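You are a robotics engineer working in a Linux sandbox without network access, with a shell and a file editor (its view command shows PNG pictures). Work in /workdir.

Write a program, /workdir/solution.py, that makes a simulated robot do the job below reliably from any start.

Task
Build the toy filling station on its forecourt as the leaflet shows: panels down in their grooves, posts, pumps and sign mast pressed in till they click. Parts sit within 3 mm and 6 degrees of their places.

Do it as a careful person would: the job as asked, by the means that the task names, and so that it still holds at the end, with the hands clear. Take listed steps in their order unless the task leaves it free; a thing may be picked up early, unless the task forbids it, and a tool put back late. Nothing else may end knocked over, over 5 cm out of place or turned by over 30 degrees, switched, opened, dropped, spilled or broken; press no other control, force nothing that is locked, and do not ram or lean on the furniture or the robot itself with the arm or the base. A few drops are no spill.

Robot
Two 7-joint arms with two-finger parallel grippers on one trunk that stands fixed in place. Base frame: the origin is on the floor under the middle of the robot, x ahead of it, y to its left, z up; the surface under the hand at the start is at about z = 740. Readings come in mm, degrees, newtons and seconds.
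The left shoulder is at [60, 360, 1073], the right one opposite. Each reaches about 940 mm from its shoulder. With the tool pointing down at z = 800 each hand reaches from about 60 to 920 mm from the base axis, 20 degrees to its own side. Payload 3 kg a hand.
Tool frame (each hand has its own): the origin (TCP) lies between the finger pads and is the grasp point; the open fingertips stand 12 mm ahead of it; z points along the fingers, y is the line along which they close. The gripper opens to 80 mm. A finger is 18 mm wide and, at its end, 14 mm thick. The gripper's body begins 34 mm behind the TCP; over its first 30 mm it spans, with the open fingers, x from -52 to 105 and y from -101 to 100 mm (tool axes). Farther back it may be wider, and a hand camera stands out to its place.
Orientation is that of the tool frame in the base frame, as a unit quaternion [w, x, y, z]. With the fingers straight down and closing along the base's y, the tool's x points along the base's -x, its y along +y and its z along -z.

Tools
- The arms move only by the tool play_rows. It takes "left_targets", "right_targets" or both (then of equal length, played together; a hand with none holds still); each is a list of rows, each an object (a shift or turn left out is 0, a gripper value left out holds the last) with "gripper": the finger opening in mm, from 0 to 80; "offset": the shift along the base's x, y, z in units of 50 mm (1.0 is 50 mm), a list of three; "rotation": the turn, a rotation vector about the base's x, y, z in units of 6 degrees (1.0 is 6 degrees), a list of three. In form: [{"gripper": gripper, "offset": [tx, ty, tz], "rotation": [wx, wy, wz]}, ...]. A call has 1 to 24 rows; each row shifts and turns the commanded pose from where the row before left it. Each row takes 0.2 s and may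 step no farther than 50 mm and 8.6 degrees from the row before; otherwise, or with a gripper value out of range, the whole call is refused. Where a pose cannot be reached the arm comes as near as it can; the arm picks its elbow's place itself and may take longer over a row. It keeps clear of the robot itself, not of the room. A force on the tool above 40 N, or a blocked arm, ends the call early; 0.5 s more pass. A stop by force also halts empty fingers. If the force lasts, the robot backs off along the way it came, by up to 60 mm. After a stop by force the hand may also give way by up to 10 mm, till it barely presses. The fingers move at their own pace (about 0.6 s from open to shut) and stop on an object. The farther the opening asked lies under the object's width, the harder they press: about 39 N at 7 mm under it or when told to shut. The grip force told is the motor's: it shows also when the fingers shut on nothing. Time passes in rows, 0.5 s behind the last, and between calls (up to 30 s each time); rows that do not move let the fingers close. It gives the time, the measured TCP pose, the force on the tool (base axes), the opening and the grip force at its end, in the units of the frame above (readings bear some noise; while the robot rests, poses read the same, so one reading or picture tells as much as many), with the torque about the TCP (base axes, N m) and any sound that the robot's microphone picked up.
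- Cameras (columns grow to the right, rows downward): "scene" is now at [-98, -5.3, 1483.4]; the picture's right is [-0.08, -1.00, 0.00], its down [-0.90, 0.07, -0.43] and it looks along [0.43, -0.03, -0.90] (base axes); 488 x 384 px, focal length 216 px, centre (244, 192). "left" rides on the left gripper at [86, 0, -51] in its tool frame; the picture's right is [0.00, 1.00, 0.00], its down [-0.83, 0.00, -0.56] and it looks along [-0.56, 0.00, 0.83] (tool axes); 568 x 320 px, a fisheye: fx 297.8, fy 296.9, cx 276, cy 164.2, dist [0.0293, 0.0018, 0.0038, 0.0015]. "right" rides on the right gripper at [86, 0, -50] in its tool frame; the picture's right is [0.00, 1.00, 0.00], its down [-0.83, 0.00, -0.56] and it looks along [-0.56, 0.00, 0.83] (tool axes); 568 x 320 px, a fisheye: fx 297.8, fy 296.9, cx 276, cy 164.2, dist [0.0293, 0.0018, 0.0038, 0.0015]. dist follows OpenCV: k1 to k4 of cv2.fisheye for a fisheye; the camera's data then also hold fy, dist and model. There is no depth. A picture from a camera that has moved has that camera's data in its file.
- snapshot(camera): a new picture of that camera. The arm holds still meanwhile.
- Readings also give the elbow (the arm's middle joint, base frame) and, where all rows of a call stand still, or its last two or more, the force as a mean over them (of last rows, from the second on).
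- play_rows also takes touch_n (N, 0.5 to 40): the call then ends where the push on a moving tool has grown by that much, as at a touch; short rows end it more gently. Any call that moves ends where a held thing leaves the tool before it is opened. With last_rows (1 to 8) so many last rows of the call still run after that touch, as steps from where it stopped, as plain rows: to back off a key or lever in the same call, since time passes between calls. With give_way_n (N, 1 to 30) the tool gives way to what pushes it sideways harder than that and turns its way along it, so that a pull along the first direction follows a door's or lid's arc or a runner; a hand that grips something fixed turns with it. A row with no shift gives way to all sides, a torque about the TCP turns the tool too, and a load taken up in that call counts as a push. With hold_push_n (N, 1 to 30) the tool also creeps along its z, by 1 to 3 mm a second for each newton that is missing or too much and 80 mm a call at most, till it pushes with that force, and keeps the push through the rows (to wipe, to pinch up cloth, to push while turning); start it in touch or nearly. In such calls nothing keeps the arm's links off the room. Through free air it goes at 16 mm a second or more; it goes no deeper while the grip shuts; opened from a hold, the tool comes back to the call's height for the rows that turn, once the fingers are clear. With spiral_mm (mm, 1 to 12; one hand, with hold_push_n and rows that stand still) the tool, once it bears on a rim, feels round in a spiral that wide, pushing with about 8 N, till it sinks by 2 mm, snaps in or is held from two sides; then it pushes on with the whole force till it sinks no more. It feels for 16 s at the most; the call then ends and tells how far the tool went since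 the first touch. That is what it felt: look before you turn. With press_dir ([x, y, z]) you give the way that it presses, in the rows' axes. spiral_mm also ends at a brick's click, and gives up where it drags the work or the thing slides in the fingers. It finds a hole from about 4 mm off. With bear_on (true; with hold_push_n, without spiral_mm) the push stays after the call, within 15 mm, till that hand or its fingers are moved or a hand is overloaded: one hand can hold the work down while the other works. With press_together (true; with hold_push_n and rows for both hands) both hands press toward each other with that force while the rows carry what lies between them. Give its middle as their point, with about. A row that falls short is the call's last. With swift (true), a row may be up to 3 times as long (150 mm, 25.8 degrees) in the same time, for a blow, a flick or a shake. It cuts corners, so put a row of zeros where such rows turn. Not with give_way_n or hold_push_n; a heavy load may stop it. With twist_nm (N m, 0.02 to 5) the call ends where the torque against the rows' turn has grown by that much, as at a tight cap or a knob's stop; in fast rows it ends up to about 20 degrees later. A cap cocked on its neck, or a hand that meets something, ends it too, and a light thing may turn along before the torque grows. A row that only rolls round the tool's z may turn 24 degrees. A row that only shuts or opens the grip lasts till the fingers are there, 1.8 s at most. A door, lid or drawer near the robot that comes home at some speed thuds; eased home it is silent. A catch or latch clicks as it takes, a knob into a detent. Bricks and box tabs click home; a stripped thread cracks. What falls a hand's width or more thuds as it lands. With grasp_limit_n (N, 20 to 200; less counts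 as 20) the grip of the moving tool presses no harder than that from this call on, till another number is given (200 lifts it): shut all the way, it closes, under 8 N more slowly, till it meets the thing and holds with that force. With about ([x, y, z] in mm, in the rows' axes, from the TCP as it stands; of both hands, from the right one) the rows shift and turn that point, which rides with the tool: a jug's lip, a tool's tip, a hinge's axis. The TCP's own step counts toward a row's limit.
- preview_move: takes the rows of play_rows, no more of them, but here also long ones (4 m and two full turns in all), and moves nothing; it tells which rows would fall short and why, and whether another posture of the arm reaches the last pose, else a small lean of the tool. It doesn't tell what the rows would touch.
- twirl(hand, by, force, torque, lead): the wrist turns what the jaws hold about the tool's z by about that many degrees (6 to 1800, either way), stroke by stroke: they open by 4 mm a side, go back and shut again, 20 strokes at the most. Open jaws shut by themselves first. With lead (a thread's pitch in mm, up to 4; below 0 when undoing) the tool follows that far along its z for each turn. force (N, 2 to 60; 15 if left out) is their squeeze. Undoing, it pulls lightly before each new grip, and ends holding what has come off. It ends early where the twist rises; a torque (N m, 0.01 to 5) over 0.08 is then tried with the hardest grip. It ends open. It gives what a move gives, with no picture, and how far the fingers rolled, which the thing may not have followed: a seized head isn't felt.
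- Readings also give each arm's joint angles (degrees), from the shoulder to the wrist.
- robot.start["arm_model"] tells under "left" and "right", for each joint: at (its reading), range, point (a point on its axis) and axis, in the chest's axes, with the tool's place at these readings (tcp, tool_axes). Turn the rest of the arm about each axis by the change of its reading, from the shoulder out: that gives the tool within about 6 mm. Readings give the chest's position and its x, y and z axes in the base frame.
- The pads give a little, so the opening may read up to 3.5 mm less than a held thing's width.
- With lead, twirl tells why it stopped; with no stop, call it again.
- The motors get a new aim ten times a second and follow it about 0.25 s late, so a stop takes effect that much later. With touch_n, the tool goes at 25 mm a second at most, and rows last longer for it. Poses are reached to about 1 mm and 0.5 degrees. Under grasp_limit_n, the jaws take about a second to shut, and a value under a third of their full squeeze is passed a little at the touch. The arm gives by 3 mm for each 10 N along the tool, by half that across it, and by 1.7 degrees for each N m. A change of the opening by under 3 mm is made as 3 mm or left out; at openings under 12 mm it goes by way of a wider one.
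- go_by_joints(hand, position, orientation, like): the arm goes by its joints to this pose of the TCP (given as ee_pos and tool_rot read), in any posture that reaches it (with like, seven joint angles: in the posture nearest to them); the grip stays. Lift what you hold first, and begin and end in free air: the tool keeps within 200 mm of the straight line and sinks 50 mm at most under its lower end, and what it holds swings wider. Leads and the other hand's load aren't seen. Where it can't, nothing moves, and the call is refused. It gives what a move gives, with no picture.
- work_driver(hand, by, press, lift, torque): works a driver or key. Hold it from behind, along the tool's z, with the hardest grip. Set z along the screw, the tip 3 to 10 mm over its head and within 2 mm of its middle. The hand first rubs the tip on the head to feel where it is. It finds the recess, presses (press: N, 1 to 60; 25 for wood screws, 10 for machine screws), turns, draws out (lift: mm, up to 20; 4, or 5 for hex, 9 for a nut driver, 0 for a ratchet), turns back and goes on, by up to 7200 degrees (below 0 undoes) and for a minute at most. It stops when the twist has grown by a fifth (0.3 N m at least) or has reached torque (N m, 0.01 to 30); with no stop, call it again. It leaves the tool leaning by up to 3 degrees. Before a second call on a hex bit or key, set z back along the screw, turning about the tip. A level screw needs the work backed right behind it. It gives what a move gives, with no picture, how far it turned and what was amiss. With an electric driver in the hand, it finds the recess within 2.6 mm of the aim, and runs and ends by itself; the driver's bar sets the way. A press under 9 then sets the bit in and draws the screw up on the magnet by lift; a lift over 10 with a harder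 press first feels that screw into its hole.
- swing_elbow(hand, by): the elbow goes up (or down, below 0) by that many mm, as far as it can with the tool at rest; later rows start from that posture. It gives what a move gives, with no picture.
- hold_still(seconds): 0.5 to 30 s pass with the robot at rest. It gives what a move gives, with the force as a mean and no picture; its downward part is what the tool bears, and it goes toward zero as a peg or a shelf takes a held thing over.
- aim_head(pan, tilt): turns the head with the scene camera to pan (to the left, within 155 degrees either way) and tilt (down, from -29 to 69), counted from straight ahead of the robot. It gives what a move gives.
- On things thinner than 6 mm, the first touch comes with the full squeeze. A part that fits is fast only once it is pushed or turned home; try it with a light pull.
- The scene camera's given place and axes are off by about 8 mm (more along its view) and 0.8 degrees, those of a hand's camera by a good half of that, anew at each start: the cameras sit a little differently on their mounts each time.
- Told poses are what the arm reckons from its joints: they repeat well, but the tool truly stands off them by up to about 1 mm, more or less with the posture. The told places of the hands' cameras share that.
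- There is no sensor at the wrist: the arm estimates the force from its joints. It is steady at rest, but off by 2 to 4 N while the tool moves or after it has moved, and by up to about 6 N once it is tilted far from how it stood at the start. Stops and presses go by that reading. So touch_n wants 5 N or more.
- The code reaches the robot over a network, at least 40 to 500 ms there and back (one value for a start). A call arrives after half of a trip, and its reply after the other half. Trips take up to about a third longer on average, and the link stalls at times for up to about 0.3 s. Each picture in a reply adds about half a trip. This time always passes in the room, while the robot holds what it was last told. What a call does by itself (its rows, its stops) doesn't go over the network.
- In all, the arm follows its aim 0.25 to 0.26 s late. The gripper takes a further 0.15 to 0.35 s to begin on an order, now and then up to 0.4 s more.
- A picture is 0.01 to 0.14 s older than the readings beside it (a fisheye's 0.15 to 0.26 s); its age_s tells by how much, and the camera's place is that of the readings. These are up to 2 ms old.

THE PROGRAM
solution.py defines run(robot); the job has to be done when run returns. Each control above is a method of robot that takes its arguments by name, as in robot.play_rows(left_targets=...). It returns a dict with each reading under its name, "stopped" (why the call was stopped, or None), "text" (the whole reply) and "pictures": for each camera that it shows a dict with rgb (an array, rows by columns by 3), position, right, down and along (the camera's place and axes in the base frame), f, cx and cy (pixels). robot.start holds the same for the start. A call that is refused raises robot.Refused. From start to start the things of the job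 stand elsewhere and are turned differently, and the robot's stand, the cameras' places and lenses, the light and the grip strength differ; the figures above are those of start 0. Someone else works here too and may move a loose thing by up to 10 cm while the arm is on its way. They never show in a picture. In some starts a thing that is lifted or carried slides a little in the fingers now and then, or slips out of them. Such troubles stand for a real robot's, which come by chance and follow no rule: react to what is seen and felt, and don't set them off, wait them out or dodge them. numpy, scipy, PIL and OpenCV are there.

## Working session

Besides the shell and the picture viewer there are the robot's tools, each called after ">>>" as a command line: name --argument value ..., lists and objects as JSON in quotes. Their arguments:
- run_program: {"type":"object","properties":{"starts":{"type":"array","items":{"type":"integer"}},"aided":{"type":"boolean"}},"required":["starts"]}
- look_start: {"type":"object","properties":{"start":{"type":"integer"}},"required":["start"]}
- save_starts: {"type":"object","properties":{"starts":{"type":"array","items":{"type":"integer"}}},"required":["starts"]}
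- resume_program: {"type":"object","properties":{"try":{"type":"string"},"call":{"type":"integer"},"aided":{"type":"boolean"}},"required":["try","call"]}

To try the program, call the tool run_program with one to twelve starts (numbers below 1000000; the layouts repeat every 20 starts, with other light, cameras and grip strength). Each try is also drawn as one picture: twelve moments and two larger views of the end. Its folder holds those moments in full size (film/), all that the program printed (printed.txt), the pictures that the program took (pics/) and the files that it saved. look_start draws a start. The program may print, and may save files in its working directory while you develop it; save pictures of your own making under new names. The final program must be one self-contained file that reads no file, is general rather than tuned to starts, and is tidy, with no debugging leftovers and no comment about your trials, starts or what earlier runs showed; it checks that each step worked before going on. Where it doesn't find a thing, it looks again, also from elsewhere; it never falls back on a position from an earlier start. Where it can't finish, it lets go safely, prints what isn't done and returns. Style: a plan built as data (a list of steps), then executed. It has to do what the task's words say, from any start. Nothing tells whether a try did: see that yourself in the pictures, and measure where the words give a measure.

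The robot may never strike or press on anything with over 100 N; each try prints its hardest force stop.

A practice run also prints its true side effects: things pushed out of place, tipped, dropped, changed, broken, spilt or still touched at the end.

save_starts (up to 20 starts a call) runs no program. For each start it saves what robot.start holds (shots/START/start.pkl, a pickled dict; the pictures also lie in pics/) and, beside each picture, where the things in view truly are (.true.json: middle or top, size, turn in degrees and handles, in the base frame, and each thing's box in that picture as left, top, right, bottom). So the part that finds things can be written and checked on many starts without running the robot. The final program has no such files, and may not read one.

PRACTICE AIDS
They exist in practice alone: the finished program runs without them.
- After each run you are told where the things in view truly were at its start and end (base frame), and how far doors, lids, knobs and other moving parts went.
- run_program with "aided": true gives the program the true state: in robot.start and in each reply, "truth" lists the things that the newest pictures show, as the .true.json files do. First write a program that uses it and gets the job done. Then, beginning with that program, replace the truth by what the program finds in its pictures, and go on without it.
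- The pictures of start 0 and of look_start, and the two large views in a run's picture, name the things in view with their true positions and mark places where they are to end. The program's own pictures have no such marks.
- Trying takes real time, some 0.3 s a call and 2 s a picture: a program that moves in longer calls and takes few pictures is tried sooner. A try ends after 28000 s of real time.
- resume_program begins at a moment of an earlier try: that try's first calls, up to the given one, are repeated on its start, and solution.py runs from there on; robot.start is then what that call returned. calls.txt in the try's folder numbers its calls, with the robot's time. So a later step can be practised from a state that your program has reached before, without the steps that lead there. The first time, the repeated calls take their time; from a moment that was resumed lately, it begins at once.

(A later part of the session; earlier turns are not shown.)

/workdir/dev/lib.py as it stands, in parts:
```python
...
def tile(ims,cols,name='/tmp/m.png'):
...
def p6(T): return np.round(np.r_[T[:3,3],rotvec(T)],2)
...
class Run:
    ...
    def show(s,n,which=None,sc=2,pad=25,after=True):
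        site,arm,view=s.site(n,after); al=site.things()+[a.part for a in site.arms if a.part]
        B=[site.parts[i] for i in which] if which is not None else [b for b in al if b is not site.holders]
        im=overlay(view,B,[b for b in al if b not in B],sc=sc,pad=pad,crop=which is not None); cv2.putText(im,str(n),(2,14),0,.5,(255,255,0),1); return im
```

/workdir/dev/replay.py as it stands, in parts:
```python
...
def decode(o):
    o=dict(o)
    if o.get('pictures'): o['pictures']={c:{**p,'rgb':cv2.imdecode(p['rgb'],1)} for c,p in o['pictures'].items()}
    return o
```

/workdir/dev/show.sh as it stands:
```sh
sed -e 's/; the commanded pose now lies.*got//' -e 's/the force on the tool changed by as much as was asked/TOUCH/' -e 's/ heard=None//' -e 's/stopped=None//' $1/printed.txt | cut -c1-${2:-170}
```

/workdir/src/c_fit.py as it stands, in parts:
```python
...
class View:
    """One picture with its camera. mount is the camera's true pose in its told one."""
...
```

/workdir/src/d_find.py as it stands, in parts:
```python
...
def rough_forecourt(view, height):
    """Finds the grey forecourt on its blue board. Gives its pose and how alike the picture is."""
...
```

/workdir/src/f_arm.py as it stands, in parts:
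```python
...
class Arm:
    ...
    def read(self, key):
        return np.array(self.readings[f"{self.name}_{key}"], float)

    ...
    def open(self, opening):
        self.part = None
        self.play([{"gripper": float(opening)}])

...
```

```bash
cd /workdir && sh dev/show.sh runs/014_start22 200 | head -120; cat dev/lib.py
```

```text
   [24] calibrate left [ 3.44  1.09  0.33  0.07 -0.19  0.07] [605.44  40.34 761.58   0.09   0.   -90.07]
   [41] calibrate right [ 1.83  2.04 -0.78  0.31  0.18  0.02] [604.73  39.73 761.38   0.11  -0.08 -90.1 ]
   [44] refit_lying roof 0.93 n=2 [ 703.95 -347.56  761.7 ] d=303
   [44] refit_lying sign mast 0.70 n=4 [ 658.24 -242.91  754.3 ] d=284
   [44] refit_lying red pump 0.78 n=6 [ 548.46 -252.8   757.42] d=289
   [44] refit_lying green pump 0.77 n=6 [ 549.42 -152.32  757.34] d=305
   [47] refit_lying ramp 0.67 n=4 [ 425.75 -217.16  757.24] d=284
post 1 90.6
   [47] route 1.2s l w16.0 at[ 0.  0. 59.] lean0 yaw-90 c0.1+0.0 -> l w16.0 at[ 0.  0. 59.] lean0 yaw-90 c0.1+0.0 
   [63] vantage yaw45 lean26 d318
   [68] held 0.81/86 0.81/123 moved [-0.03  0.46 -0.37 -0.2   0.11  0.14] gap 15.6
    gate h=13.1 nose [-0.01  0.13] [0.33 0.14 0.05] F [-0.4 -0.4  2.1] gap 15.6 
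    enter h=4.3 nose [-0.13 -0.07] [0.33 0.14 0.05] F [ 0.3 -1.   0.7] gap 15.6 
    down h=1.6 nose [-0.03 -0.07] [0.33 0.14 0.05] F [-0.5 -0.2  0.3] gap 15.6 
   [74] play_rows  heard=snap
    home h=0.2 nose [-0.04  0.63] [ 0.25 -0.1   0.05] F [-0.2 -1.6  2.7] gap 15.6 
   sits 0.81 [ 0.2   0.16  0.04 -0.08 -0.07 -0.24]
post 2 143.3
   [81] route 1.4s l w16.0 at[ 0.  0. 59.] lean0 yaw-90 c0.1+0.0 -> l w16.0 at[ 0.  0. 59.] lean0 yaw-90 c0.1+0.0 
   [95] vantage yaw45 lean26 d288
   [100] held 0.84/86 0.90/122 moved [-0.7   0.14  0.39 -0.15  0.1   0.02] gap 15.6
    gate h=12.3 nose [-0.2   0.08] [-0.38 -0.1   0.13] F [-0.4 -1.   0.5] gap 15.6 
    enter h=8.7 nose [0.1  0.58] [-0.38 -0.1   0.13] F [-2.3  0.8  7.9] gap 15.6 
   [107] held 0.90/86 0.84/122 moved [-0.03  0.44 -0.16  0.02  0.02 -0.02] gap 15.6
    gate h=12.5 nose [ 0.04 -0.17] [ 0.04 -0.08  0.19] F [-0.4 -0.7 -0.8] gap 15.6 
    enter h=5.9 nose [0.14 0.03] [ 0.12 -0.16  0.19] F [-2.   0.2  0.7] gap 15.6 
    down h=1.2 nose [0.24 0.22] [ 0.12 -0.16  0.19] F [-0.4 -0.4  1.4] gap 15.6 
   [114] play_rows  heard=snap
    home h=-0.0 nose [-0.06  0.72] [ 0.2  -0.08  0.19] F [-1.1 -1.6  3. ] gap 15.6 
   sits 0.82 [-0.04  0.08  0.25 -0.03 -0.05  0.08]
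post 3 204.7
   [121] route 1.2s l w16.0 at[ 0.  0. 59.] lean0 yaw-90 c0.1+0.0 -> l w16.0 at[ 0.  0. 59.] lean0 yaw-90 c0.1+0.0 
   [135] vantage yaw45 lean26 d288
   [140] held 0.69/87 0.86/123 moved [-0.33  0.79  0.09  0.03 -0.14  0.01] gap 15.6
   [144] play_rows  heard=snap
    gate h=14.3 nose [-0.33 -0.41] [ 0.33  0.25 -0.09] F [0.3 1.4 3.2] gap 15.6 
   [152] play_rows stopped=stopped in row 5 (left hand): TOUCH
    enter h=14.5 nose [-0.04 -0.5 ] [ 0.24  0.17 -0.09] F [-1.2 -1.4 -0.2] gap 15.6 stopped in row 5 (left hand): TOUCH
   [156] refit_forecourt right 0.93 [-0.31 -0.81  1.38  0.27  0.32 -0.11]
   [156] refit_forecourt left 0.88 [-0.45 -1.02  1.57  0.27  0.24  0.09]
   [156] held 0.77/86 0.79/122 moved [-0.03 -0.4  -0.19  0.05  0.13 -0.01] gap 15.6
    gate h=13.9 nose [-0.2   0.22] [-0.32 -0.03 -0.18] F [ 1.3 -1.2 -2.6] gap 15.6 
    enter h=12.9 nose [0.   0.32] [-0.4  -0.11 -0.18] F [-4.3  0.9 16.3] gap 15.6 
   [162] held 0.74/86 0.80/122 moved [-0.09  0.04  0.08  0.04 -0.02 -0.01] gap 15.6
    gate h=14.6 nose [-0.05  0.  ] [-0.04 -0.06 -0.07] F [-1.6 -0.3  7.9] gap 15.6 
   [164] play_rows stopped=stopped in row 5 (left hand): TOUCH
    enter h=14.5 nose [0.05 0.5 ] [-0.04 -0.06 -0.07] F [-1.7 -0.6  0.5] gap 15.6 stopped in row 5 (left hand): TOUCH
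   [165] play_rows stopped=stopped in row 1 (left hand): it sank and bears again, or is held from two sides; the commanded pose is now the measured one
    spiral h=14.1 nose [-1.04 -0.69] [-0.28  0.18  0.41] F [ 1.8 -1.6  1.2] gap 15.6 
   [169] refit_forecourt right 0.93 [-0.43 -0.69  2.32  0.25  0.21 -0.09]
   [169] refit_forecourt left 0.58 [ 0.92 -0.01  0.67  0.4   0.04 -0.17]
   [169] held 0.69/80 0.75/124 moved [-2.25  0.18 -2.62 -0.04 -0.69  0.01] gap 15.6
    gate h=16.5 nose [-0.09  0.45] [ 0.11 -0.78  0.07] F [ 0.5 -7.6  1.5] gap 15.6 
   [181] play_rows stopped=stopped in row 6 (left hand): TOUCH
    enter h=16.3 nose [0.54 0.85] [ 0.11 -0.3   0.07] F [-2.6 -2.2  0.3] gap 15.6 stopped in row 6 (left hand): TOUCH
   [182] play_rows stopped=stopped in row 1 (left hand): it sank and bears again, or is held from two sides; the commanded pose is now the measured one
    spiral h=16.0 nose [ 0.76 -0.5 ] [ 0.1  -0.3  -0.74] F [ 0.6 -0.2  0.8] gap 15.6 
   [186] refit_forecourt left 0.89 [-0.54 -1.    1.39  0.3   0.31 -0.06]
   [186] held 0.75/83 0.78/125 moved [ 1.13 -0.42  1.63  0.05  1.06  0.01] gap 15.6
    gate h=13.3 nose [ 0.11 -0.04] [-0.16  0.01 -0.37] F [-0.1 -0.9 -3.4] gap 15.6 
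    enter h=13.1 nose [0.3  0.27] [-0.24 -0.07 -0.29] F [-6.5  1.6 14.8] gap 15.6 
    spiral h=13.0 nose [0.98 0.65] [ 0.4  -0.4   0.28] F [1.7 1.1 4.9] gap 15.6 
   [190] play_rows  heard=pop
   [193] held 0.74/87 0.81/122 moved [ 0.79  0.25  1.1  -0.3  -0.07  0.01] gap 15.6
    gate h=14.8 nose [ 0.05 -0.14] [-0.13  0.01  0.2 ] F [-1.5 -1.8  3.2] gap 15.6 
   [195] play_rows stopped=stopped in row 6 (left hand): TOUCH heard=snap
    enter h=13.6 nose [-0.54  0.17] [-0.21  0.1   0.2 ] F [-1.5  0.7  1.2] gap 15.6 stopped in row 6 (left hand): TOUCH
    spiral h=13.3 nose [-1.03  0.47] [-0.37  0.42 -0.12] F [-1.7 -1.5  8.3] gap 15.6 
   [200] held 0.70/105 0.79/123 moved [-0.43 -0.3   0.1  -0.28 -0.39 -0.04] gap 15.6
    gate h=13.3 nose [-0.18 -0.05] [-0.1   0.08  0.17] F [ 1.1 -2.4 -2.6] gap 15.6 
    enter h=13.1 nose [0.01 0.05] [-0.34  0.    0.17] F [-5.1  0.  14.2] gap 15.6 
    spiral h=13.0 nose [-0.18  0.33] [ 0.23  0.08 -0.4 ] F [ 3.8 -0.6  6.6] gap 15.6 
   [207] held 0.69/105 0.81/122 moved [ 0.51  0.58 -0.32 -0.   -0.41 -0.02] gap 15.6
    gate h=13.7 nose [ 0.01 -0.13] [ 0.08 -0.31  0.09] F [ 5.1 -1.8 -2.3] gap 15.6 
    enter h=12.9 nose [0.12 0.18] [-0.32 -0.23  0.09] F [-1.2  1.3 15.4] gap 15.6 
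    spiral h=12.6 nose [-0.15  1.96] [0.08 0.83 0.24] F [-0.2  2.3  1.2] gap 15.6 
   [211] play_rows  heard=pop
post 3: it would not go into its place
   [217] vantage yaw105 lean26 d318
   [222] held 0.79/85 0.77/121 moved [-1.64 -0.55  1.21  0.61  1.12  0.05] gap 15.6
   [224] play_rows  heard=snap
    gate h=12.1 nose [0.07 0.14] [-0.39  0.1   0.05] F [ 1.   1.1 -0.9] gap 15.6 
    enter h=12.1 nose [ 0.27 -0.26] [-0.39  0.1   0.05] F [-3.2  2.3 13.3] gap 15.6 
   [232] held 0.82/85 0.77/120 moved [ 0.01  0.13 -0.19 -0.26  1.25  0.02] gap 15.6
    gate h=12.6 nose [0.43 0.39] [0.66 0.17 0.11] F [1.9 6.6 0.2] gap 15.6 
    enter h=12.2 nose [0.67 0.15] [0.54 0.06 0.11] F [-2.3  9.1 16.3] gap 15.6 
   [248] held 0.80/88 0.83/119 moved [-0.12 -0.03 -0.11  0.33  1.26  0.01] gap 15.6
    gate h=12.5 nose [-0.09  0.1 ] [0.2  0.43 0.2 ] F [1.3 6.9 2.1] gap 15.6 
    enter h=12.4 nose [0.52 0.11] [0.2  0.08 0.2 ] F [-2.3  9.4 17.6] gap 15.6 
   [252] play_rows stopped=stopped in row 1 (left hand): it sank and bears again, or is held from two sides; the commanded pose is now the measured one
    spiral h=12.3 nose [1.08 1.04] [-0.25 -0.38 -0.27] F [-0.4 -1.  -1. ] gap 15.6 
   [256] refit_forecourt right 0.75 [-1.74 -0.73  4.07 -0.43  0.09 -0.39]
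   [256] refit_forecourt left 0.92 [-0.76 -0.13  5.95  0.05 -0.21  0.  ]
   [256] held 0.75/90 0.76/120 moved [ 0.05  0.18  0.29  0.12  0.4  -0.  ] gap 15.6
    gate h=11.9 nose [ 0.05 -0.03] [-0.18  0.1  -0.22] F [-1.  -1.7 -4.7] gap 15.6 
    enter h=6.3 nose [ 0.2  -0.17] [-0.06  0.21 -0.22] F [-0.9 -1.  -0.7] gap 15.6 
    down h=6.3 nose [ 0.44 -0.11] [-0.18  0.1  -0.22] F [-2.6 -0.3  9.6] gap 15.6 
   [263] refit_forecourt right 0.74 [-1.49 -0.96  4.53 -0.42  0.17 -0.14]
   [263] refit_forecourt left 0.92 [-0.4  -0.87  6.04  0.09  0.11  0.01]
   [263] held 0.80/83 0.80/120 moved [ 0.18 -0.3  -1.05 -0.09  0.43  0.02] gap 15.6
    gate h=12.7 nose [-0.18  0.04] [-0.18 -0.01 -0.  ] F [-0.3 -2.5 -4.4] gap 15.6 
    enter h=7.1 nose [-0.24 -0.01] [-0.3   0.44  0.11] F [-0.8 -0.9  3.1] gap 15.6 
   [270] play_rows stopped=stopped in row 1 (left hand): it sank and bears again, or is held from two sides; the commanded pose is now the measured one
    spiral h=6.9 nose [1.1  0.26] [-0.09  0.33  0.57] F [-3.3  1.   1.5] gap 15.6 
   [274] refit_forecourt right 0.42 [-0.79  1.14  2.06 -0.13  0.1   0.11]
   [274] refit_forecourt left 0.25 [-1.9  -1.94 -0.51  0.04  0.14 -0.01]
   [274] held 0.75/85 0.74/114 moved [ 1.35  0.32 -1.39 -0.07  0.74  0.01] gap 15.6
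    gate h=18.4 nose [-0.46 -0.11] [-1.29 -0.35  0.08] F [-0.3 -9.1  7.4] gap 15.6 
   [286] play_rows stopped=stopped in row 7 (left hand): TOUCH
    enter h=18.1 nose [-0.26 -0.84] [-0.72 -0.35  0.1 ] F [-2.2 -2.8 -0.7] gap 15.6 stopped in row 7 (left hand): TOUCH
   [287] play_rows stopped=stopped in row 1 (left hand): it sank and bears again, or is held from two sides; the commanded pose is now the measured one
    spiral h=14.3 nose [ 0.06 -1.85] [-0.98  0.57  0.66] F [-3.2  0.   1.4] gap 15.6 
   [288] play_rows  heard=pop
   [291] held 0.76/91 0.77/119 moved [-1.6  -0.    0.45 -0.46  0.05  0.07] gap 15.6
    gate h=14.7 nose [0.04 0.07] [-0.01  0.08  0.04] F [-4.  -0.7  3. ] gap 15.6 
   [294] play_rows stopped=stopped in row 5 (left hand): TOUCH heard=snap
    enter h=13.6 nose [ 0.25 -0.27] [-0.12 -0.27  0.04] F [-3.2 -0.7  0.6] gap 15.6 stopped in row 5 (left hand): TOUCH
    spiral h=13.2 nose [-1.47  0.33] [0.21 0.42 0.28] F [1.8 1.4 6.5] gap 15.6 
   [299] refit_forecourt left 0.92 [ 0.21 -0.84  1.28  0.52 -0.1  -0.  ]
   [299] held 0.81/83 0.82/119 moved [-0.69 -0.01  1.35  0.4   0.35 -0.05] gap 15.6
import glob,pickle,os
for _f in sorted(glob.glob('/workdir/src/*.py')): exec(compile(open(_f).read(),_f,'exec'))
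def load(run):
    L=pickle.load(open(glob.glob(f'/workdir/runs/{run:03d}_*/log.pkl')[0],'rb'))
    return [(t,c,o['pictures'][c],o) for t,c,o,*_ in L]
def save(n,im): cv2.imwrite(n,np.clip(im,0,255).astype(np.uint8)[...,::-1])
def overlay(view,bodies,others=(),sc=3,crop=True,reach=2,size=None,pad=12):
    im=cv2.resize(view.rgb,None,fx=sc,fy=sc,interpolation=cv2.INTER_CUBIC).clip(0,255).astype(np.uint8)
    allp=[]
    for b in bodies:
        e=find_edges(view,b,[*bodies,*others],reach)
        if not e: continue
        p=view.project(apply(b.pose,e['point'])); allp.append(p)
        for q,f,o in zip(p,e['found'],e['offset']):
            col=(255,0,255) if f and abs(o)<1 else (0,255,255)
            cv2.circle(im,tuple(np.round(((q+.5)*sc-.5)*16).astype(int)),16,col,-1,cv2.LINE_AA,4)
    if crop and allp:
        p=np.vstack(allp); a=np.maximum(p.min(0)-pad,0)*sc; b=(p.max(0)+pad)*sc
        im=im[int(a[1]):int(b[1]),int(a[0]):int(b[0])]
    return np.ascontiguousarray(im[::-1,::-1])
def tile(ims,cols,name='/tmp/m.png'):
    rows=[ims[i:i+cols] for i in range(0,len(ims),cols)]
    W=max(sum(i.shape[1]+4 for i in r) for r in rows); H=sum(max(i.shape[0] for i in r)+4 for r in rows)
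    M=np.zeros((H,W,3),np.uint8); y=0
    for r in rows:
        x=0
        for i in r: M[y:y+i.shape[0],x:x+i.shape[1]]=i; x+=i.shape[1]+4
        y+=max(i.shape[0] for i in r)+4
    save(name,M); print(M.shape)
def p6(T): return np.round(np.r_[T[:3,3],rotvec(T)],2)
def line_report(views,body,others=(),reach=2):
    acc={}
    for v in views:
        e=find_edges(v,body,[body,*others],reach)
        if not e: continue
        P=apply(body.pose,e['point']); pix=v.project(P)
        sl=np.stack([((v.project(apply(body.pose,e['point']+0.1*d))-pix)*e['across']).sum(1)/.1 for d in np.eye(3)],1)
        for l,f,o,s,c in zip(e['line'],e['found'],e['offset'],sl,e['colour']):
            if f: acc.setdefault(l,[]).append((o,*s,c!='crease'))
    return {l:np.array(a) for l,a in acc.items()}
np.set_printoptions(suppress=True,linewidth=160)
NOM=pose((86,0,-50.5),np.array([[0,-.828,-.5607],[1,0,0],[0,-.5607,.828]]))
def mkview(p,mount=np.eye(4),gap=80):
    v=View(p,mount); v.screens=[Body(fingers_shape(gap),v.told@inv(NOM))]; return v
M0={'right':twist(np.array([-1.59,-1.11,-1.53,0.71,0.62,0.06])),'left':twist(np.array([-1.13,-1.96,6.18,-0.07,-0.11,0.15]))}
def report(views,body,others=(),reach=2):
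    rep=line_report(views,body,others,reach); seen=set(body.shape.line)
    for l in sorted(rep):
        a=rep[l]; ln=body.shape.lines[l]
        if len(a)<4: continue
        if ln[4]<0:
            A=np.c_[a[:,1:4]@ln[2],a[:,1:4]@ln[3]]
        else: A=np.c_[a[:,1:4]@ln[2],a[:,1:4]@ln[3]]
        x=np.linalg.solve(A.T@A+0.03*len(a)*np.eye(2),A.T@a[:,0])
        print(' ',ln[5][:4],np.round((ln[0]+ln[1])/2,1),np.round(ln[2],1),'%.2f'%x[0],np.round(ln[3],1),'%.2f'%x[1],'px %.2f sd %.2f n %d'%(a[:,0].mean(),(a[:,0]-A@x).std(),len(a)))
def dimfit(build,par,groups,oth=(),iters=5,sig=1.5):
    """groups: list of (body, views)"""
    names=list(par); x=np.array([par[n] for n in names],float); x0=x.copy()
    for it in range(iters):
        reach=4 if it<2 else 2
        rows=[];res=[];wts=[]
        for gi,(b,vs,arg) in enumerate(groups):
            b.shape=build(arg,**dict(zip(names,x)))
            fit(vs,[b],[Freedom([b],[2,2,2,2,2,2])],(reach,),oth)
            pert=[Body(build(arg,**dict(zip(names,x+0.002*d))),b.pose) for d in np.eye(len(x))]
            for v in vs:
                e=find_edges(v,b,[b,*oth],reach)
                if not e: continue
                P=apply(b.pose,e['point']); pix=v.project(P); J=np.zeros((len(P),len(x)+6*len(groups)))
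                for k,pb in enumerate(pert):
                    q=visible_edges(v,pb,[pb,*oth])['point']
                    dd=norm(q[None]-e['point'][:,None],axis=2); q=q[dd.argmin(1)]
                    J[:,k]=np.where(dd.min(1)<0.01,((v.project(apply(b.pose,q))-pix)*e['across']).sum(1)/0.002,0)
                sl=np.stack([((v.project(P+0.1*d)-pix)*e['across']).sum(1)/.1 for d in np.eye(3)],1)
                J[:,len(x)+6*gi:len(x)+6*gi+6]=Freedom([b],[1]*6).effect(b,P,sl)
                rows.append(J);res.append(e['offset']);wts.append(e['weight']/(1+(e['offset']/(reach*.5))**2)/.3**2)
        J=np.vstack(rows);r=np.concatenate(res);w=np.concatenate(wts)
        H=J.T@(J*w[:,None])+np.eye(J.shape[1])/sig**2; g=J.T@(r*w); g[:len(x)]-=(x-x0)/sig**2
        d=np.linalg.solve(H,g); x+=d[:len(x)]
    print({n:(round(float(a),2),round(float(s),2)) for n,a,s in zip(names,x,np.sqrt(np.diag(inv(H))))},'rms',np.sqrt((w*r*r).sum()/w.sum()).round(2),[np.round(b.middle,2) for b,_,_ in groups],[np.round(b.pose[:3,3],2) for b,_,_ in groups])
def lying(c,yaw,zc,side=False):  # yaw: direction of part's top
    return shift(*c)@turn('z',yaw-90)@turn('x',-90)@(turn('z',90) if side else np.eye(4))@shift(z=-zc)
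def wire(view,body,im,sc,col=(255,0,255)):
    for c,pl in zip(body.shape.pieces,body.shape.planes):
        on=np.abs(c@pl[:,:3].T+pl[:,3])<0.01
        for i,j in itertools.combinations(range(len(pl)),2):
            e=c[on[:,i]&on[:,j]]
            if len(e)==2:
                p=view.project(apply(body.pose,np.linspace(e[0],e[1],8)))
                if np.abs(p).max()<3000: cv2.polylines(im,[np.round(((p+.5)*sc-.5)*16).astype(np.int32)],False,col,1,cv2.LINE_AA,4)
def big(view,sc): return cv2.resize(view.rgb,None,fx=sc,fy=sc,interpolation=cv2.INTER_CUBIC).clip(0,255).astype(np.uint8)

import sys; sys.path.insert(0,'/workdir/dev'); import replay as RP
class Fake:
    def __init__(s,st): s.start=st
_h=open('/workdir/dev/hook.py').read(); exec(_h[_h.index('def _restore'):_h.index('class _Log')])
class Run:
    def __init__(s,run):
        s.d,s.log=RP.calls(run); s.snaps=[i for i,c in enumerate(s.log) if c[0]=='snapshot']
    def site(s,n,after=True):
        m=n
        while after and m+1<len(s.log) and s.log[m][0]=='snapshot': m+=1
        site=Site(Fake(RP.decode(s.log[0][2])),leaflet()); _restore(site,s.log[m][3])
        k=max(i for i in range(n+1) if 'left_ee_pos' in s.log[i][2]); site.left.readings.update(s.log[k][2])
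        if s.log[n][0]!='snapshot': return site
        arm=site.left if s.log[n][1]['camera']=='left' else site.right
        view=s.view(site,n); view.screens+=site.other(arm).bodies(site.other(arm).tool)[:2]
        return site,arm,view
    def view(s,site,n):
        arm=site.left if s.log[n][1]['camera']=='left' else site.right
        site.robot.snapshot=lambda camera: RP.decode(s.log[n][2])
        return arm.look()
    def show(s,n,which=None,sc=2,pad=25,after=True):
        site,arm,view=s.site(n,after); al=site.things()+[a.part for a in site.arms if a.part]
        B=[site.parts[i] for i in which] if which is not None else [b for b in al if b is not site.holders]
        im=overlay(view,B,[b for b in al if b not in B],sc=sc,pad=pad,crop=which is not None); cv2.putText(im,str(n),(2,14),0,.5,(255,255,0),1); return im
```

View /workdir/runs/014_start22/film.png

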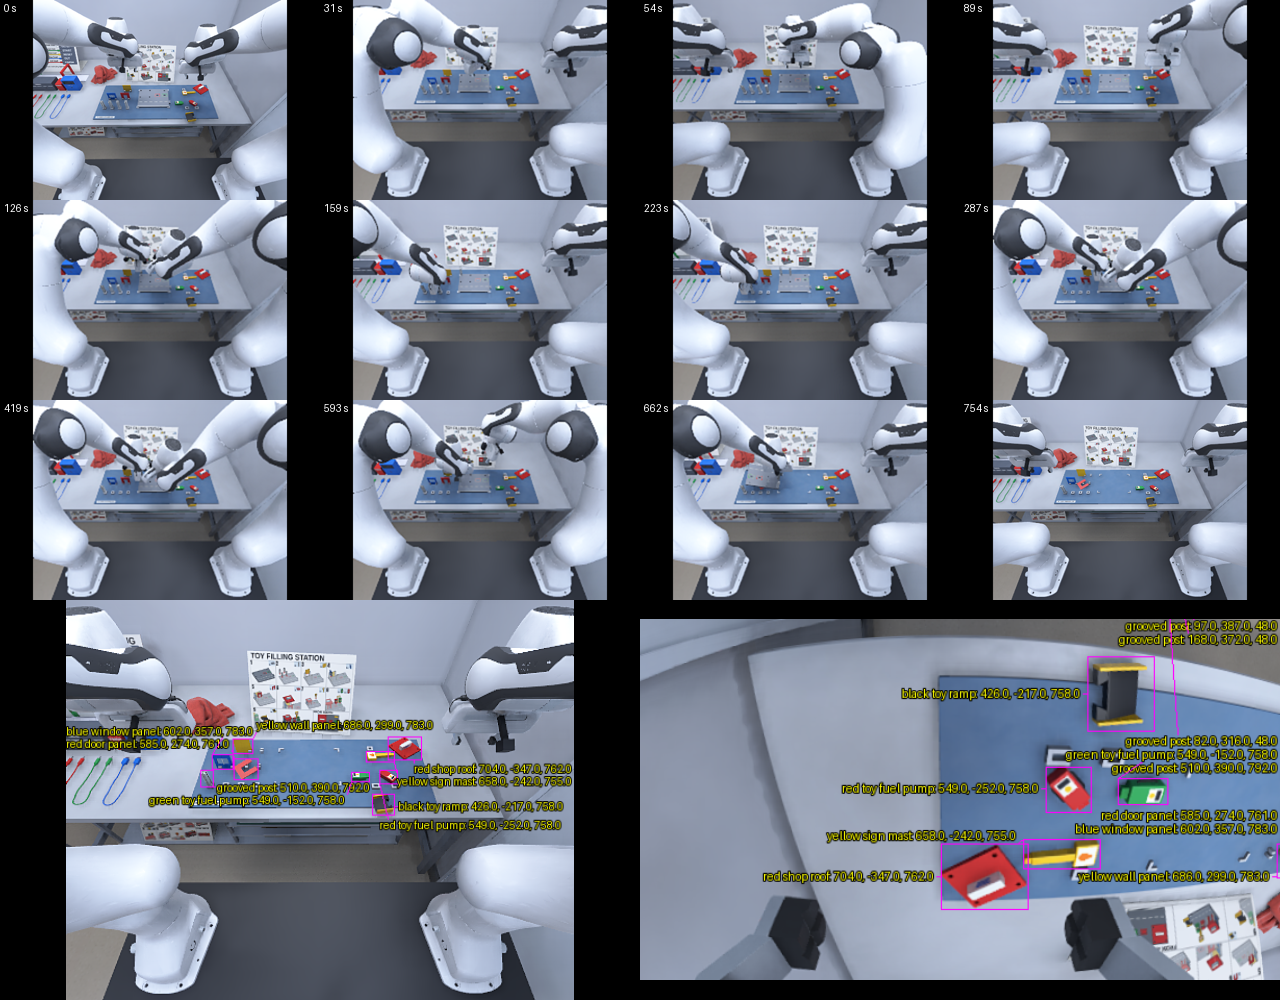

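```bash
cd /workdir && cat > /tmp/a.py <<'E'
exec(open('/workdir/dev/lib.py').read())
R=Run('014_start22')
for i in range(121,146):
    n,kw,o,st=R.log[i]
    rows=kw.get('left_targets') or []
    print(i,n,len(rows),{k:v for k,v in kw.items() if 'targets' not in k},np.round(o.get('left_ee_pos',[0]),1),o.get('left_ft_force'),o.get('left_finger_gap'),o.get('heard'), [ (t['name'],t.get('middle')) for t in (o.get('truth') or []) if 'post' in t['name']] if n=='snapshot' else '')
tile([R.show(n,[2],sc=4,pad=40) for n in (139,140,155,156)],2)
E
python /tmp/a.py
```

```text
121 snapshot 0 {'camera': 'right'} [0] None None None [('grooved post', None), ('grooved post', None), ('grooved post', None), ('grooved post', None)]
122 play_rows 0 {} [681.1  71.4 874.4] [-1.1, 0.6, -0.5] 29.6 None 
123 play_rows 0 {} [681.   71.3 874.5] [-1.2, 0.5, -0.3] 29.6 None 
124 play_rows 14 {} [510.  335.4 889. ] [0.4, -2.8, -0.4] 29.6 None 
125 play_rows 3 {} [510.4 334.8 872.2] [-0.4, -0.4, -0.2] 29.6 None 
126 snapshot 0 {'camera': 'left'} [0] None None None [('grooved post', None), ('grooved post', None), ('grooved post', None), ('grooved post', None)]
127 play_rows 4 {} [510.6 336.  843.2] [-0.8, -1.5, 0.3] 29.6 None 
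128 play_rows 6 {'touch_n': 12} [511.3 335.6 818.1] [-1.4, 0.7, 2.2] 29.6 None 
129 play_rows 1 {} [511.1 335.7 818.2] [-2.1, 0.6, 2.2] 15.6 None 
130 play_rows 1 {} [511.1 335.7 818.2] [-2.6, 0.6, 2.2] 15.6 None 
131 play_rows 5 {} [510.8 336.8 837.7] [-0.6, -1.7, -1.9] 15.6 None 
132 play_rows 3 {} [511.  336.8 877.7] [-0.5, -1.0, -1.6] 15.6 None 
133 play_rows 9 {} [609.4 141.5 945.1] [-1.8, 0.0, -0.8] 15.6 None 
134 play_rows 7 {} [609.8 142.7 847. ] [-0.7, -0.6, -0.1] 15.6 None 
135 preview_move 0 {} [0] None None None 
136 play_rows 0 {} [610.  142.9 847.2] [-1.5, -1.0, -0.1] 15.6 None 
137 play_rows 0 {} [609.9 142.7 847.2] [-1.5, -1.1, 0.2] 15.6 None 
138 play_rows 1 {} [609.9 142.7 847.2] [-1.7, -1.1, 0.2] 15.6 None 
139 snapshot 0 {'camera': 'left'} [0] None None None [('grooved post', None), ('grooved post', None), ('grooved post', None), ('grooved post', None)]
140 snapshot 0 {'camera': 'right'} [0] None None None [('grooved post', None), ('grooved post', None), ('grooved post', None), ('grooved post', None)]
141 play_rows 4 {} [610.2 142.1 844.7] [-4.2, 1.9, 22.7] 15.6 None 
142 play_rows 2 {} [610.6 142.4 844.6] [-2.3, 1.3, 21.1] 15.6 None 
143 play_rows 2 {} [609.7 143.  844.3] [-1.4, -2.1, 19.0] 15.6 None 
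144 play_rows 2 {} [607.6 143.5 836. ] [5.8, -4.7, 0.8] 15.6 snap 
145 play_rows 2 {} [608.  143.4 835.5] [4.0, -3.2, 3.2] 15.6 None 
(1531, 969, 3)
```

View /tmp/m.png

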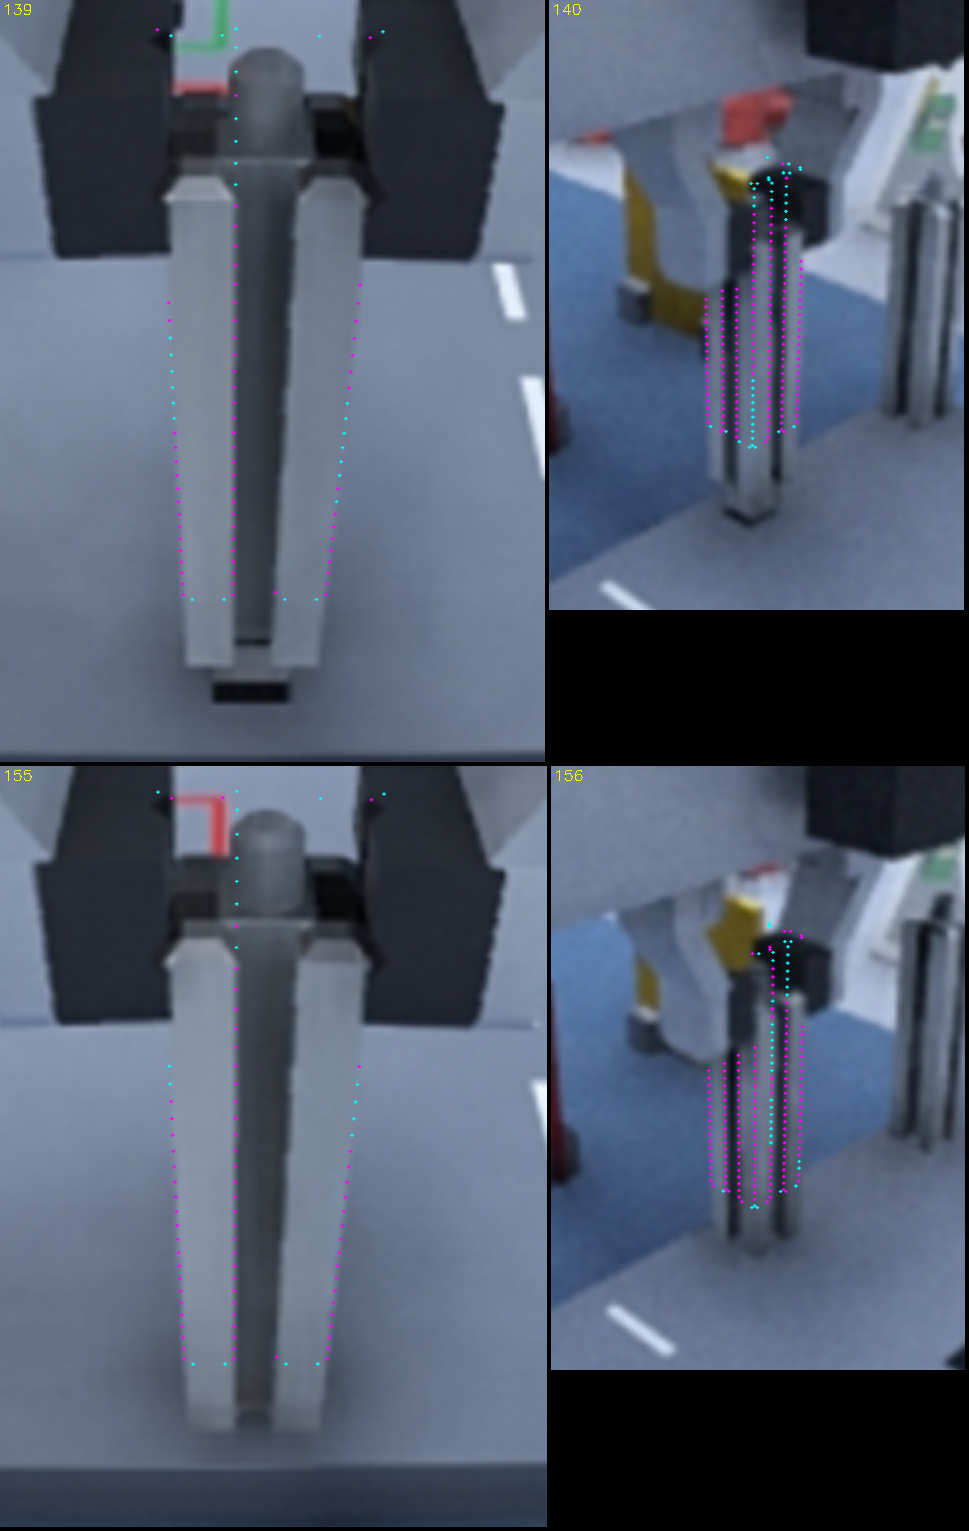

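```bash
cd /workdir && cat > /tmp/a.py <<'E'
exec(open('/workdir/dev/lib.py').read())
R=Run('014_start22')
print(R.log[139][2]['truth'][:3])
for i in range(126,146):
    n,kw,o,st=R.log[i]
    print(i,n,o.get('t'),o.get('left_ee_pos'),[ {k:v for k,v in t.items() if k not in('name','box')} for t in (o.get('truth') or []) if 'post' in t['name']][2:3])
E
python /tmp/a.py; sh dev/show.sh runs/014_start21 200 | grep -v "gate\|down\|home" | head -90; cat runs/014_start20/printed.txt; ls runs/014_start20/pics
```

```text
[{'name': 'red door panel', 'centre': [600.0, 250.0, 782.0], 'size': [63.0, 4.0, 69.0], 'yaw': -90.0, 'tilt': 0, 'foot_top_z': [748.0, 817.0]}, {'name': 'blue window panel', 'centre': [600.0, 350.0, 782.0], 'size': [63.0, 4.0, 69.0], 'yaw': -90.0, 'tilt': 0, 'foot_top_z': [748.0, 817.0]}, {'name': 'yellow wall panel', 'centre': [685.0, 250.0, 782.0], 'size': [63.0, 4.0, 69.0], 'yaw': -90.0, 'tilt': 0, 'foot_top_z': [748.0, 817.0]}]
126 snapshot None None [{'centre': [510.0, 335.0, 792.0], 'size': [16.0, 16.0, 87.0], 'yaw': -90.0, 'tilt': 0, 'foot_top_z': [749.0, 836.0]}]
127 play_rows 219.9 [510.6, 336.0, 843.2] [{'centre': [510.0, 335.0, 792.0], 'size': [16.0, 16.0, 87.0], 'yaw': -90.0, 'tilt': 0, 'foot_top_z': [749.0, 836.0]}]
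128 play_rows 221.9 [511.3, 335.6, 818.1] [{'centre': [510.0, 335.0, 792.0], 'size': [16.0, 16.0, 87.0], 'yaw': -90.0, 'tilt': 0, 'foot_top_z': [749.0, 836.0]}]
129 play_rows 223.4 [511.1, 335.7, 818.2] [{'centre': [511.0, 335.0, 793.0], 'size': [16.0, 16.0, 87.0], 'yaw': -90.0, 'tilt': 1, 'foot_top_z': [749.0, 836.0]}]
130 play_rows 224.4 [511.1, 335.7, 818.2] [{'centre': [511.0, 335.0, 793.0], 'size': [16.0, 16.0, 87.0], 'yaw': -90.0, 'tilt': 1, 'foot_top_z': [749.0, 836.0]}]
131 play_rows 226.2 [510.8, 336.8, 837.7] [{'centre': [511.0, 336.0, 812.0], 'size': [16.0, 16.0, 87.0], 'yaw': -90.0, 'tilt': 1, 'foot_top_z': [768.0, 856.0]}]
132 play_rows 227.6 [511.0, 336.8, 877.7] [{'centre': [511.0, 336.0, 838.0], 'size': [16.0, 16.0, 87.0], 'yaw': -90.0, 'tilt': 1, 'foot_top_z': [794.0, 881.0]}]
133 play_rows 230.8 [609.4, 141.5, 945.1] [{'centre': [610.0, 141.0, 905.0], 'size': [16.0, 16.0, 87.0], 'yaw': -90.0, 'tilt': 0, 'foot_top_z': [861.0, 948.0]}]
134 play_rows 233.1 [609.8, 142.7, 847.0] [{'centre': [610.0, 142.0, 807.0], 'size': [16.0, 16.0, 87.0], 'yaw': -90.0, 'tilt': 1, 'foot_top_z': [763.0, 850.0]}]
135 preview_move None None [{'centre': [610.0, 142.0, 807.0], 'size': [16.0, 16.0, 87.0], 'yaw': -90.0, 'tilt': 1, 'foot_top_z': [763.0, 851.0]}]
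136 play_rows 237.8 [610.0, 142.9, 847.2] [{'centre': [610.0, 142.0, 807.0], 'size': [16.0, 16.0, 87.0], 'yaw': -90.0, 'tilt': 1, 'foot_top_z': [763.0, 851.0]}]
137 play_rows 239.3 [609.9, 142.7, 847.2] [{'centre': [610.0, 142.0, 807.0], 'size': [16.0, 16.0, 87.0], 'yaw': -90.0, 'tilt': 1, 'foot_top_z': [763.0, 851.0]}]
138 play_rows 240.3 [609.9, 142.7, 847.2] [{'centre': [610.0, 142.0, 807.0], 'size': [16.0, 16.0, 87.0], 'yaw': -90.0, 'tilt': 1, 'foot_top_z': [763.0, 851.0]}]
139 snapshot None None [{'centre': [610.0, 142.0, 807.0], 'size': [16.0, 16.0, 87.0], 'yaw': -90.0, 'tilt': 1, 'foot_top_z': [763.0, 851.0]}]
140 snapshot None None [{'centre': [610.0, 142.0, 807.0], 'size': [16.0, 16.0, 87.0], 'yaw': -90.0, 'tilt': 1, 'foot_top_z': [763.0, 851.0]}]
141 play_rows 243.3 [610.2, 142.1, 844.7] [{'centre': [610.0, 142.0, 805.0], 'size': [16.0, 16.0, 87.0], 'yaw': -90.0, 'tilt': 1, 'foot_top_z': [761.0, 848.0]}]
142 play_rows 244.6 [610.6, 142.4, 844.6] [{'centre': [611.0, 142.0, 805.0], 'size': [16.0, 16.0, 87.0], 'yaw': -90.0, 'tilt': 1, 'foot_top_z': [761.0, 848.0]}]
143 play_rows 245.8 [609.7, 143.0, 844.3] [{'centre': [610.0, 142.0, 804.0], 'size': [16.0, 16.0, 87.0], 'yaw': -90.0, 'tilt': 0, 'foot_top_z': [761.0, 848.0]}]
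144 play_rows 247.1 [607.6, 143.5, 836.0] [{'centre': [608.0, 143.0, 796.0], 'size': [16.0, 16.0, 87.0], 'yaw': -90.0, 'tilt': 1, 'foot_top_z': [753.0, 840.0]}]
145 play_rows 248.3 [608.0, 143.4, 835.5] [{'centre': [608.0, 143.0, 796.0], 'size': [16.0, 16.0, 87.0], 'yaw': -90.0, 'tilt': 0, 'foot_top_z': [752.0, 839.0]}]
   [24] calibrate left [-0.75 -2.11  0.26  0.24 -0.19 -0.61] [705.    39.84 761.45  -0.11  -0.03 -89.61]
   [41] calibrate right [-1.88  0.22 -2.48  0.51 -0.67 -0.11] [705.    40.04 761.23  -0.11  -0.07 -89.63]
   [44] refit_lying sign mast 0.67 n=6 [ 666.86 -110.29  754.19] d=310
   [44] refit_lying red pump 0.83 n=6 [ 664.81 -253.48  757.46] d=273
   [44] refit_lying green pump 0.73 n=6 [ 783.24 -136.48  757.05] d=316
   [44] refit_lying ramp 0.58 n=4 [ 703.36 -189.56  757.24] d=282
post 1 83.3
   [47] route 1.1s l w16.0 at[ 0.  0. 59.] lean0 yaw-90 c0.1+0.0 -> l w16.0 at[ 0.  0. 59.] lean0 yaw-90 c0.3+0.0 
   [63] vantage yaw45 lean26 d318
   [68] held 0.78/50 0.86/122 moved [ 0.57 -0.14  0.25  0.29 -0.28 -0.14] gap 15.7
    enter h=4.6 nose [0.01 0.07] [-0.05 -0.21  0.07] F [-0.3 -2.   3.7] gap 15.7 
   [76] play_rows  heard=snap
   sits 0.82 [ 0.07  0.1   0.31 -0.04  0.    0.39]
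post 2 131.9
   [83] route 1.2s l w16.0 at[ 0.  0. 59.] lean0 yaw-89 c0.1+0.0 -> l w16.0 at[ 0.  0. 59.] lean0 yaw-90 c0.6+0.0 
   [97] vantage yaw45 lean26 d288
   [102] held 0.89/52 0.90/122 moved [ 0.08  0.09  0.33  0.08  0.07 -0.02] gap 15.7
    enter h=8.8 nose [0.19 0.34] [ 0.09  0.02 -0.13] F [-3.2  0.5 10.5] gap 15.7 
   [113] held 0.89/51 0.84/123 moved [ 0.08  0.17  0.02  0.04  0.27 -0.08] gap 15.7
    enter h=4.5 nose [ 0.13 -0.04] [ 0.02  0.26 -0.02] F [0.1 0.1 1.5] gap 15.7 
   [122] play_rows  heard=snap
   sits 0.82 [ 0.13  0.05  0.42 -0.06 -0.25  0.03]
post 3 190.9
   [129] route 1.2s l w16.0 at[ 0.  0. 59.] lean0 yaw-89 c0.1+0.0 -> l w16.0 at[ 0.  0. 59.] lean0 yaw-90 c0.1+0.0 
   [143] vantage yaw45 lean26 d288
   [148] held 0.71/52 0.89/122 moved [ 0.04  0.17 -0.4  -0.21 -0.07  0.09] gap 15.7
    enter h=5.4 nose [-0.29 -0.  ] [-0.14 -0.03 -0.16] F [-0.1 -0.3  4.9] gap 15.7 
   [154] play_rows  heard=snap
   sits 0.8 [-0.07  0.1   0.28  0.04 -0.2   0.49]
post 4 236.7
   [161] route 1.1s l w16.0 at[ 0.  0. 59.] lean0 yaw-90 c0.1+0.0 -> l w16.0 at[ 0.  0. 59.] lean0 yaw-90 c0.2+0.0 
   [175] vantage yaw45 lean26 d288
   [180] held 0.75/50 0.80/111 moved [ 0.64  0.27 -0.11 -0.05 -0.22 -0.02] gap 15.7
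    enter h=8.8 nose [-0.03  0.26] [-0.16 -0.16  0.32] F [-4.4  0.3 12. ] gap 15.7 
   [190] held 0.89/50 0.80/111 moved [-0.33  0.04 -0.18  0.17 -0.06 -0.05] gap 15.7
    enter h=9.0 nose [-0.13  0.62] [ 0.    0.1  -0.12] F [-0.9  0.4 10.9] gap 15.7 
   [197] held 0.89/50 0.79/111 moved [ 0.27  0.14 -0.   -0.04  0.29 -0.08] gap 15.7
    enter h=4.4 nose [-0.11  0.18] [ 0.13 -0.15 -0.05] F [ 0.4 -1.9  3.7] gap 15.7 
   [205] play_rows  heard=snap
   sits 0.81 [ 0.18  0.09  0.22  0.05 -0.36  0.6 ]
yellow wall 299.2
   [212] route 0.4s l w4.0 at[ 0.  0. 60.] lean0 yaw-90 c0.3+0.0 -> l w4.0 at[ 0.  0. 60.] lean0 yaw-90 c0.4+0.6 
   [228] vantage yaw45 lean26 d318
   [233] refit_forecourt right 0.94 [ 1.19  1.14  0.23  0.17 -0.18 -0.11]
   [233] held 0.95/90 0.75/111 moved [ 0.55 -0.02 -1.17  0.05 -0.53 -0.26] gap 3.5
    enter h=64.2 nose [0.18 0.07] [ 0.17 -0.18  0.27] F [ 0.  -2.8  3.8] gap 3.5 
   [247] refit_forecourt right 0.93 [ 1.17  1.16  0.18  0.16 -0.2  -0.13]
   sits 0.85 [0.9  0.94 0.54 0.48 0.55 0.16]
blue window 347.6
   [247] route 0.6s l w4.0 at[ 0.  0. 60.] lean10 yaw-90 c0.4+0.0 -> l w4.0 at[ 0.  0. 60.] lean10 yaw-180 c0.5+0.0 
   [261] vantage yaw90 lean26 d318
   [266] refit_forecourt right 0.81 [ 1.05  1.71 -0.13  0.32 -0.04 -0.14]
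   [266] refit_forecourt left 0.79 [ 0.41  1.82  0.42  0.05 -0.01 -0.01]
   [266] held 0.94/92 0.91/151 moved [ 0.09 -0.39 -0.19  0.03 -0.1  -0.22] gap 3.5
   [268] play_rows  heard=pop
   [269] play_rows  heard=snap
    enter h=63.7 nose [0.01 0.36] [-0.08 -0.01 -0.05] F [-0.2 -0.5  3.6] gap 3.5 
   [285] refit_forecourt right 0.79 [ 0.97  1.7  -0.18  0.27 -0.01 -0.08]
   [285] refit_forecourt left 0.74 [ 0.3   1.47  0.34  0.05 -0.01 -0.02]
   sits 0.81 [ 0.83 -1.95  0.69 -1.32 -0.47  0.1 ]
red door 400.8
   [285] route 0.3s l w4.0 at[ 0.  0. 60.] lean0 yaw-90 c0.1+0.0 -> l w4.0 at[ 0.  0. 60.] lean0 yaw-90 c0.2+0.5 
   [299] vantage yaw45 lean26 d288
   [304] held 0.96/92 0.88/146 moved [ 0.02  0.06 -0.33  0.11  0.4  -0.23] gap 3.5
    enter h=63.9 nose [ 0.18 -0.06] [ 0.16  0.19 -0.28] F [-0.5 -1.2  1.8] gap 3.5 
   sits 0.84 [ 0.6  -0.36  1.07 -0.61 -0.15 -0.09]
roof 446.2
   [317] route 2.6s r w15.9 at[-2.  0. 25.] lean20 yaw72 c1.5+0.3 -> r w15.9 at[-2.  0. 25.] lean20 yaw90 c4.4+0.3 
   [328] route 1.1s  -> r w15.9 at[-3.  0. 24.] lean20 yaw90 c4.1+0.4 
   [331] vantage yaw-30 lean26 d288
   [336] held 0.79/134 0.89/155 moved [-1.25  0.81 -0.14 -0.27 -0.05 -0.28] gap 15.4
    enter h=3.1 nose [ 0.18 -0.58] [-0.02  0.    0.13] F [ 1.5 -0.8  0.6] gap 15.4 
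   sits 0.71 [ 0.22 -0.84  1.23 -0.05 -0.02 -0.02]
sign mast 492.9
   [347] route 9.2s l w13.5 at[ 0. -7.  6.] lean0 yaw1 c1.2+0.8 -> r w39.8 at[ 0.  0. 85.] lean10 yaw-180 c0.6+0.0 meet [ 686. -130.  933.]
   [358] route 3.6s  -> r w39.8 at[ 0.  0. 85.] lean10 yaw-180 c0.6+0.0 meet [ 686. -130.  933.]
   [365] held 0.72/172 moved [ 1.36 -0.38 -0.5  -0.14  0.18  0.25] gap 13.1
   [377] vantage yaw-45 lean26 d318
   [382] held 0.85/159 0.57/187 moved [-0.53  0.   -0.08  0.47 -0.28 -0.05] gap 39.4
    enter h=8.9 nose [-0.82  0.49] [-0.3   0.05 -0.1 ] F [-2.8  0.   6.5] gap 39.4 
   [390] held 0.85/159 0.59/187 moved [-0.09  0.36  0.27  0.04  0.18 -0.06] gap 39.4
    enter h=8.8 nose [0.03 0.31] [-0.05 -0.27  0.02] F [-2.3  0.3  7.3] gap 39.4 
   [397] held 0.84/159 0.58/187 moved [-0.27 -0.23 -0.35 -0.01 -0.01 -0.02] gap 39.4
    enter h=9.3 nose [-0.35  0.36] [-0.    0.21 -0.04] F [-1.9 -1.   7.1] gap 39.4 
   [402] play_rows stopped=stopped in row 1 (right hand): it sank and bears again, or is held from two sides; the commanded pose is now the measured one
    spiral h=1.4 nose [-0.41  0.06] [ 0.23  0.43 -0.02] F [0.5 0.2 1. ] gap 39.4 
   [408] play_rows  heard=snap
   sits 0.7 [-0.28 -0.12  0.   -0.41 -0.01  0.27]
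red pump 606.6
   [415] route 8.1s r w27.9 at[ 0. -4.  9.] lean10 yaw91 c0.8+0.0 -> l w19.8 at[ 1.  0. 52.] lean10 yaw90 c2.3+1.2 meet [ 686. -130.  934.]
the forecourt was not found
Not done: post 1, post 2, post 3, post 4, yellow wall, blue window, red door, roof, sign mast, red pump, green pump, ramp
calls 19 cpu 5 wall 28
000_left.json
000_left.png
000_right.json
000_right.png
000_scene.json
000_scene.png
007_scene.json
007_scene.png
011_left.json
011_left.png
013_scene.json
013_scene.png
015_left.json
015_left.png
017_scene.json
017_scene.png
019_left.json
019_left.png
```

```bash
cd /workdir && python -c "
exec(open('/workdir/dev/lib.py').read())
ims=[cv2.imread(f'runs/014_start20/pics/{n}.png')[...,::-1] for n in ('007_scene','011_left','013_scene','015_left','017_scene','019_left')]
tile(ims,2)
R=Run('014_start20')
for n in (7,13,17):
    v=View(RP.decode(R.log[n][2])['pictures']['scene']); a,at=rough_forecourt(v,755.); print(a,p6(at))
"
```

```text
(1164, 1064, 3)Traceback (most recent call last):
  File "<string>", line 7, in <module>
    v=View(RP.decode(R.log[n][2])['pictures']['scene']); a,at=rough_forecourt(v,755.); print(a,p6(at))
           ~~~~~~~~~~~~~~~~~~~~~~~~~~~~~~~~~~^^^^^^^^^
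KeyError: 'scene'
```

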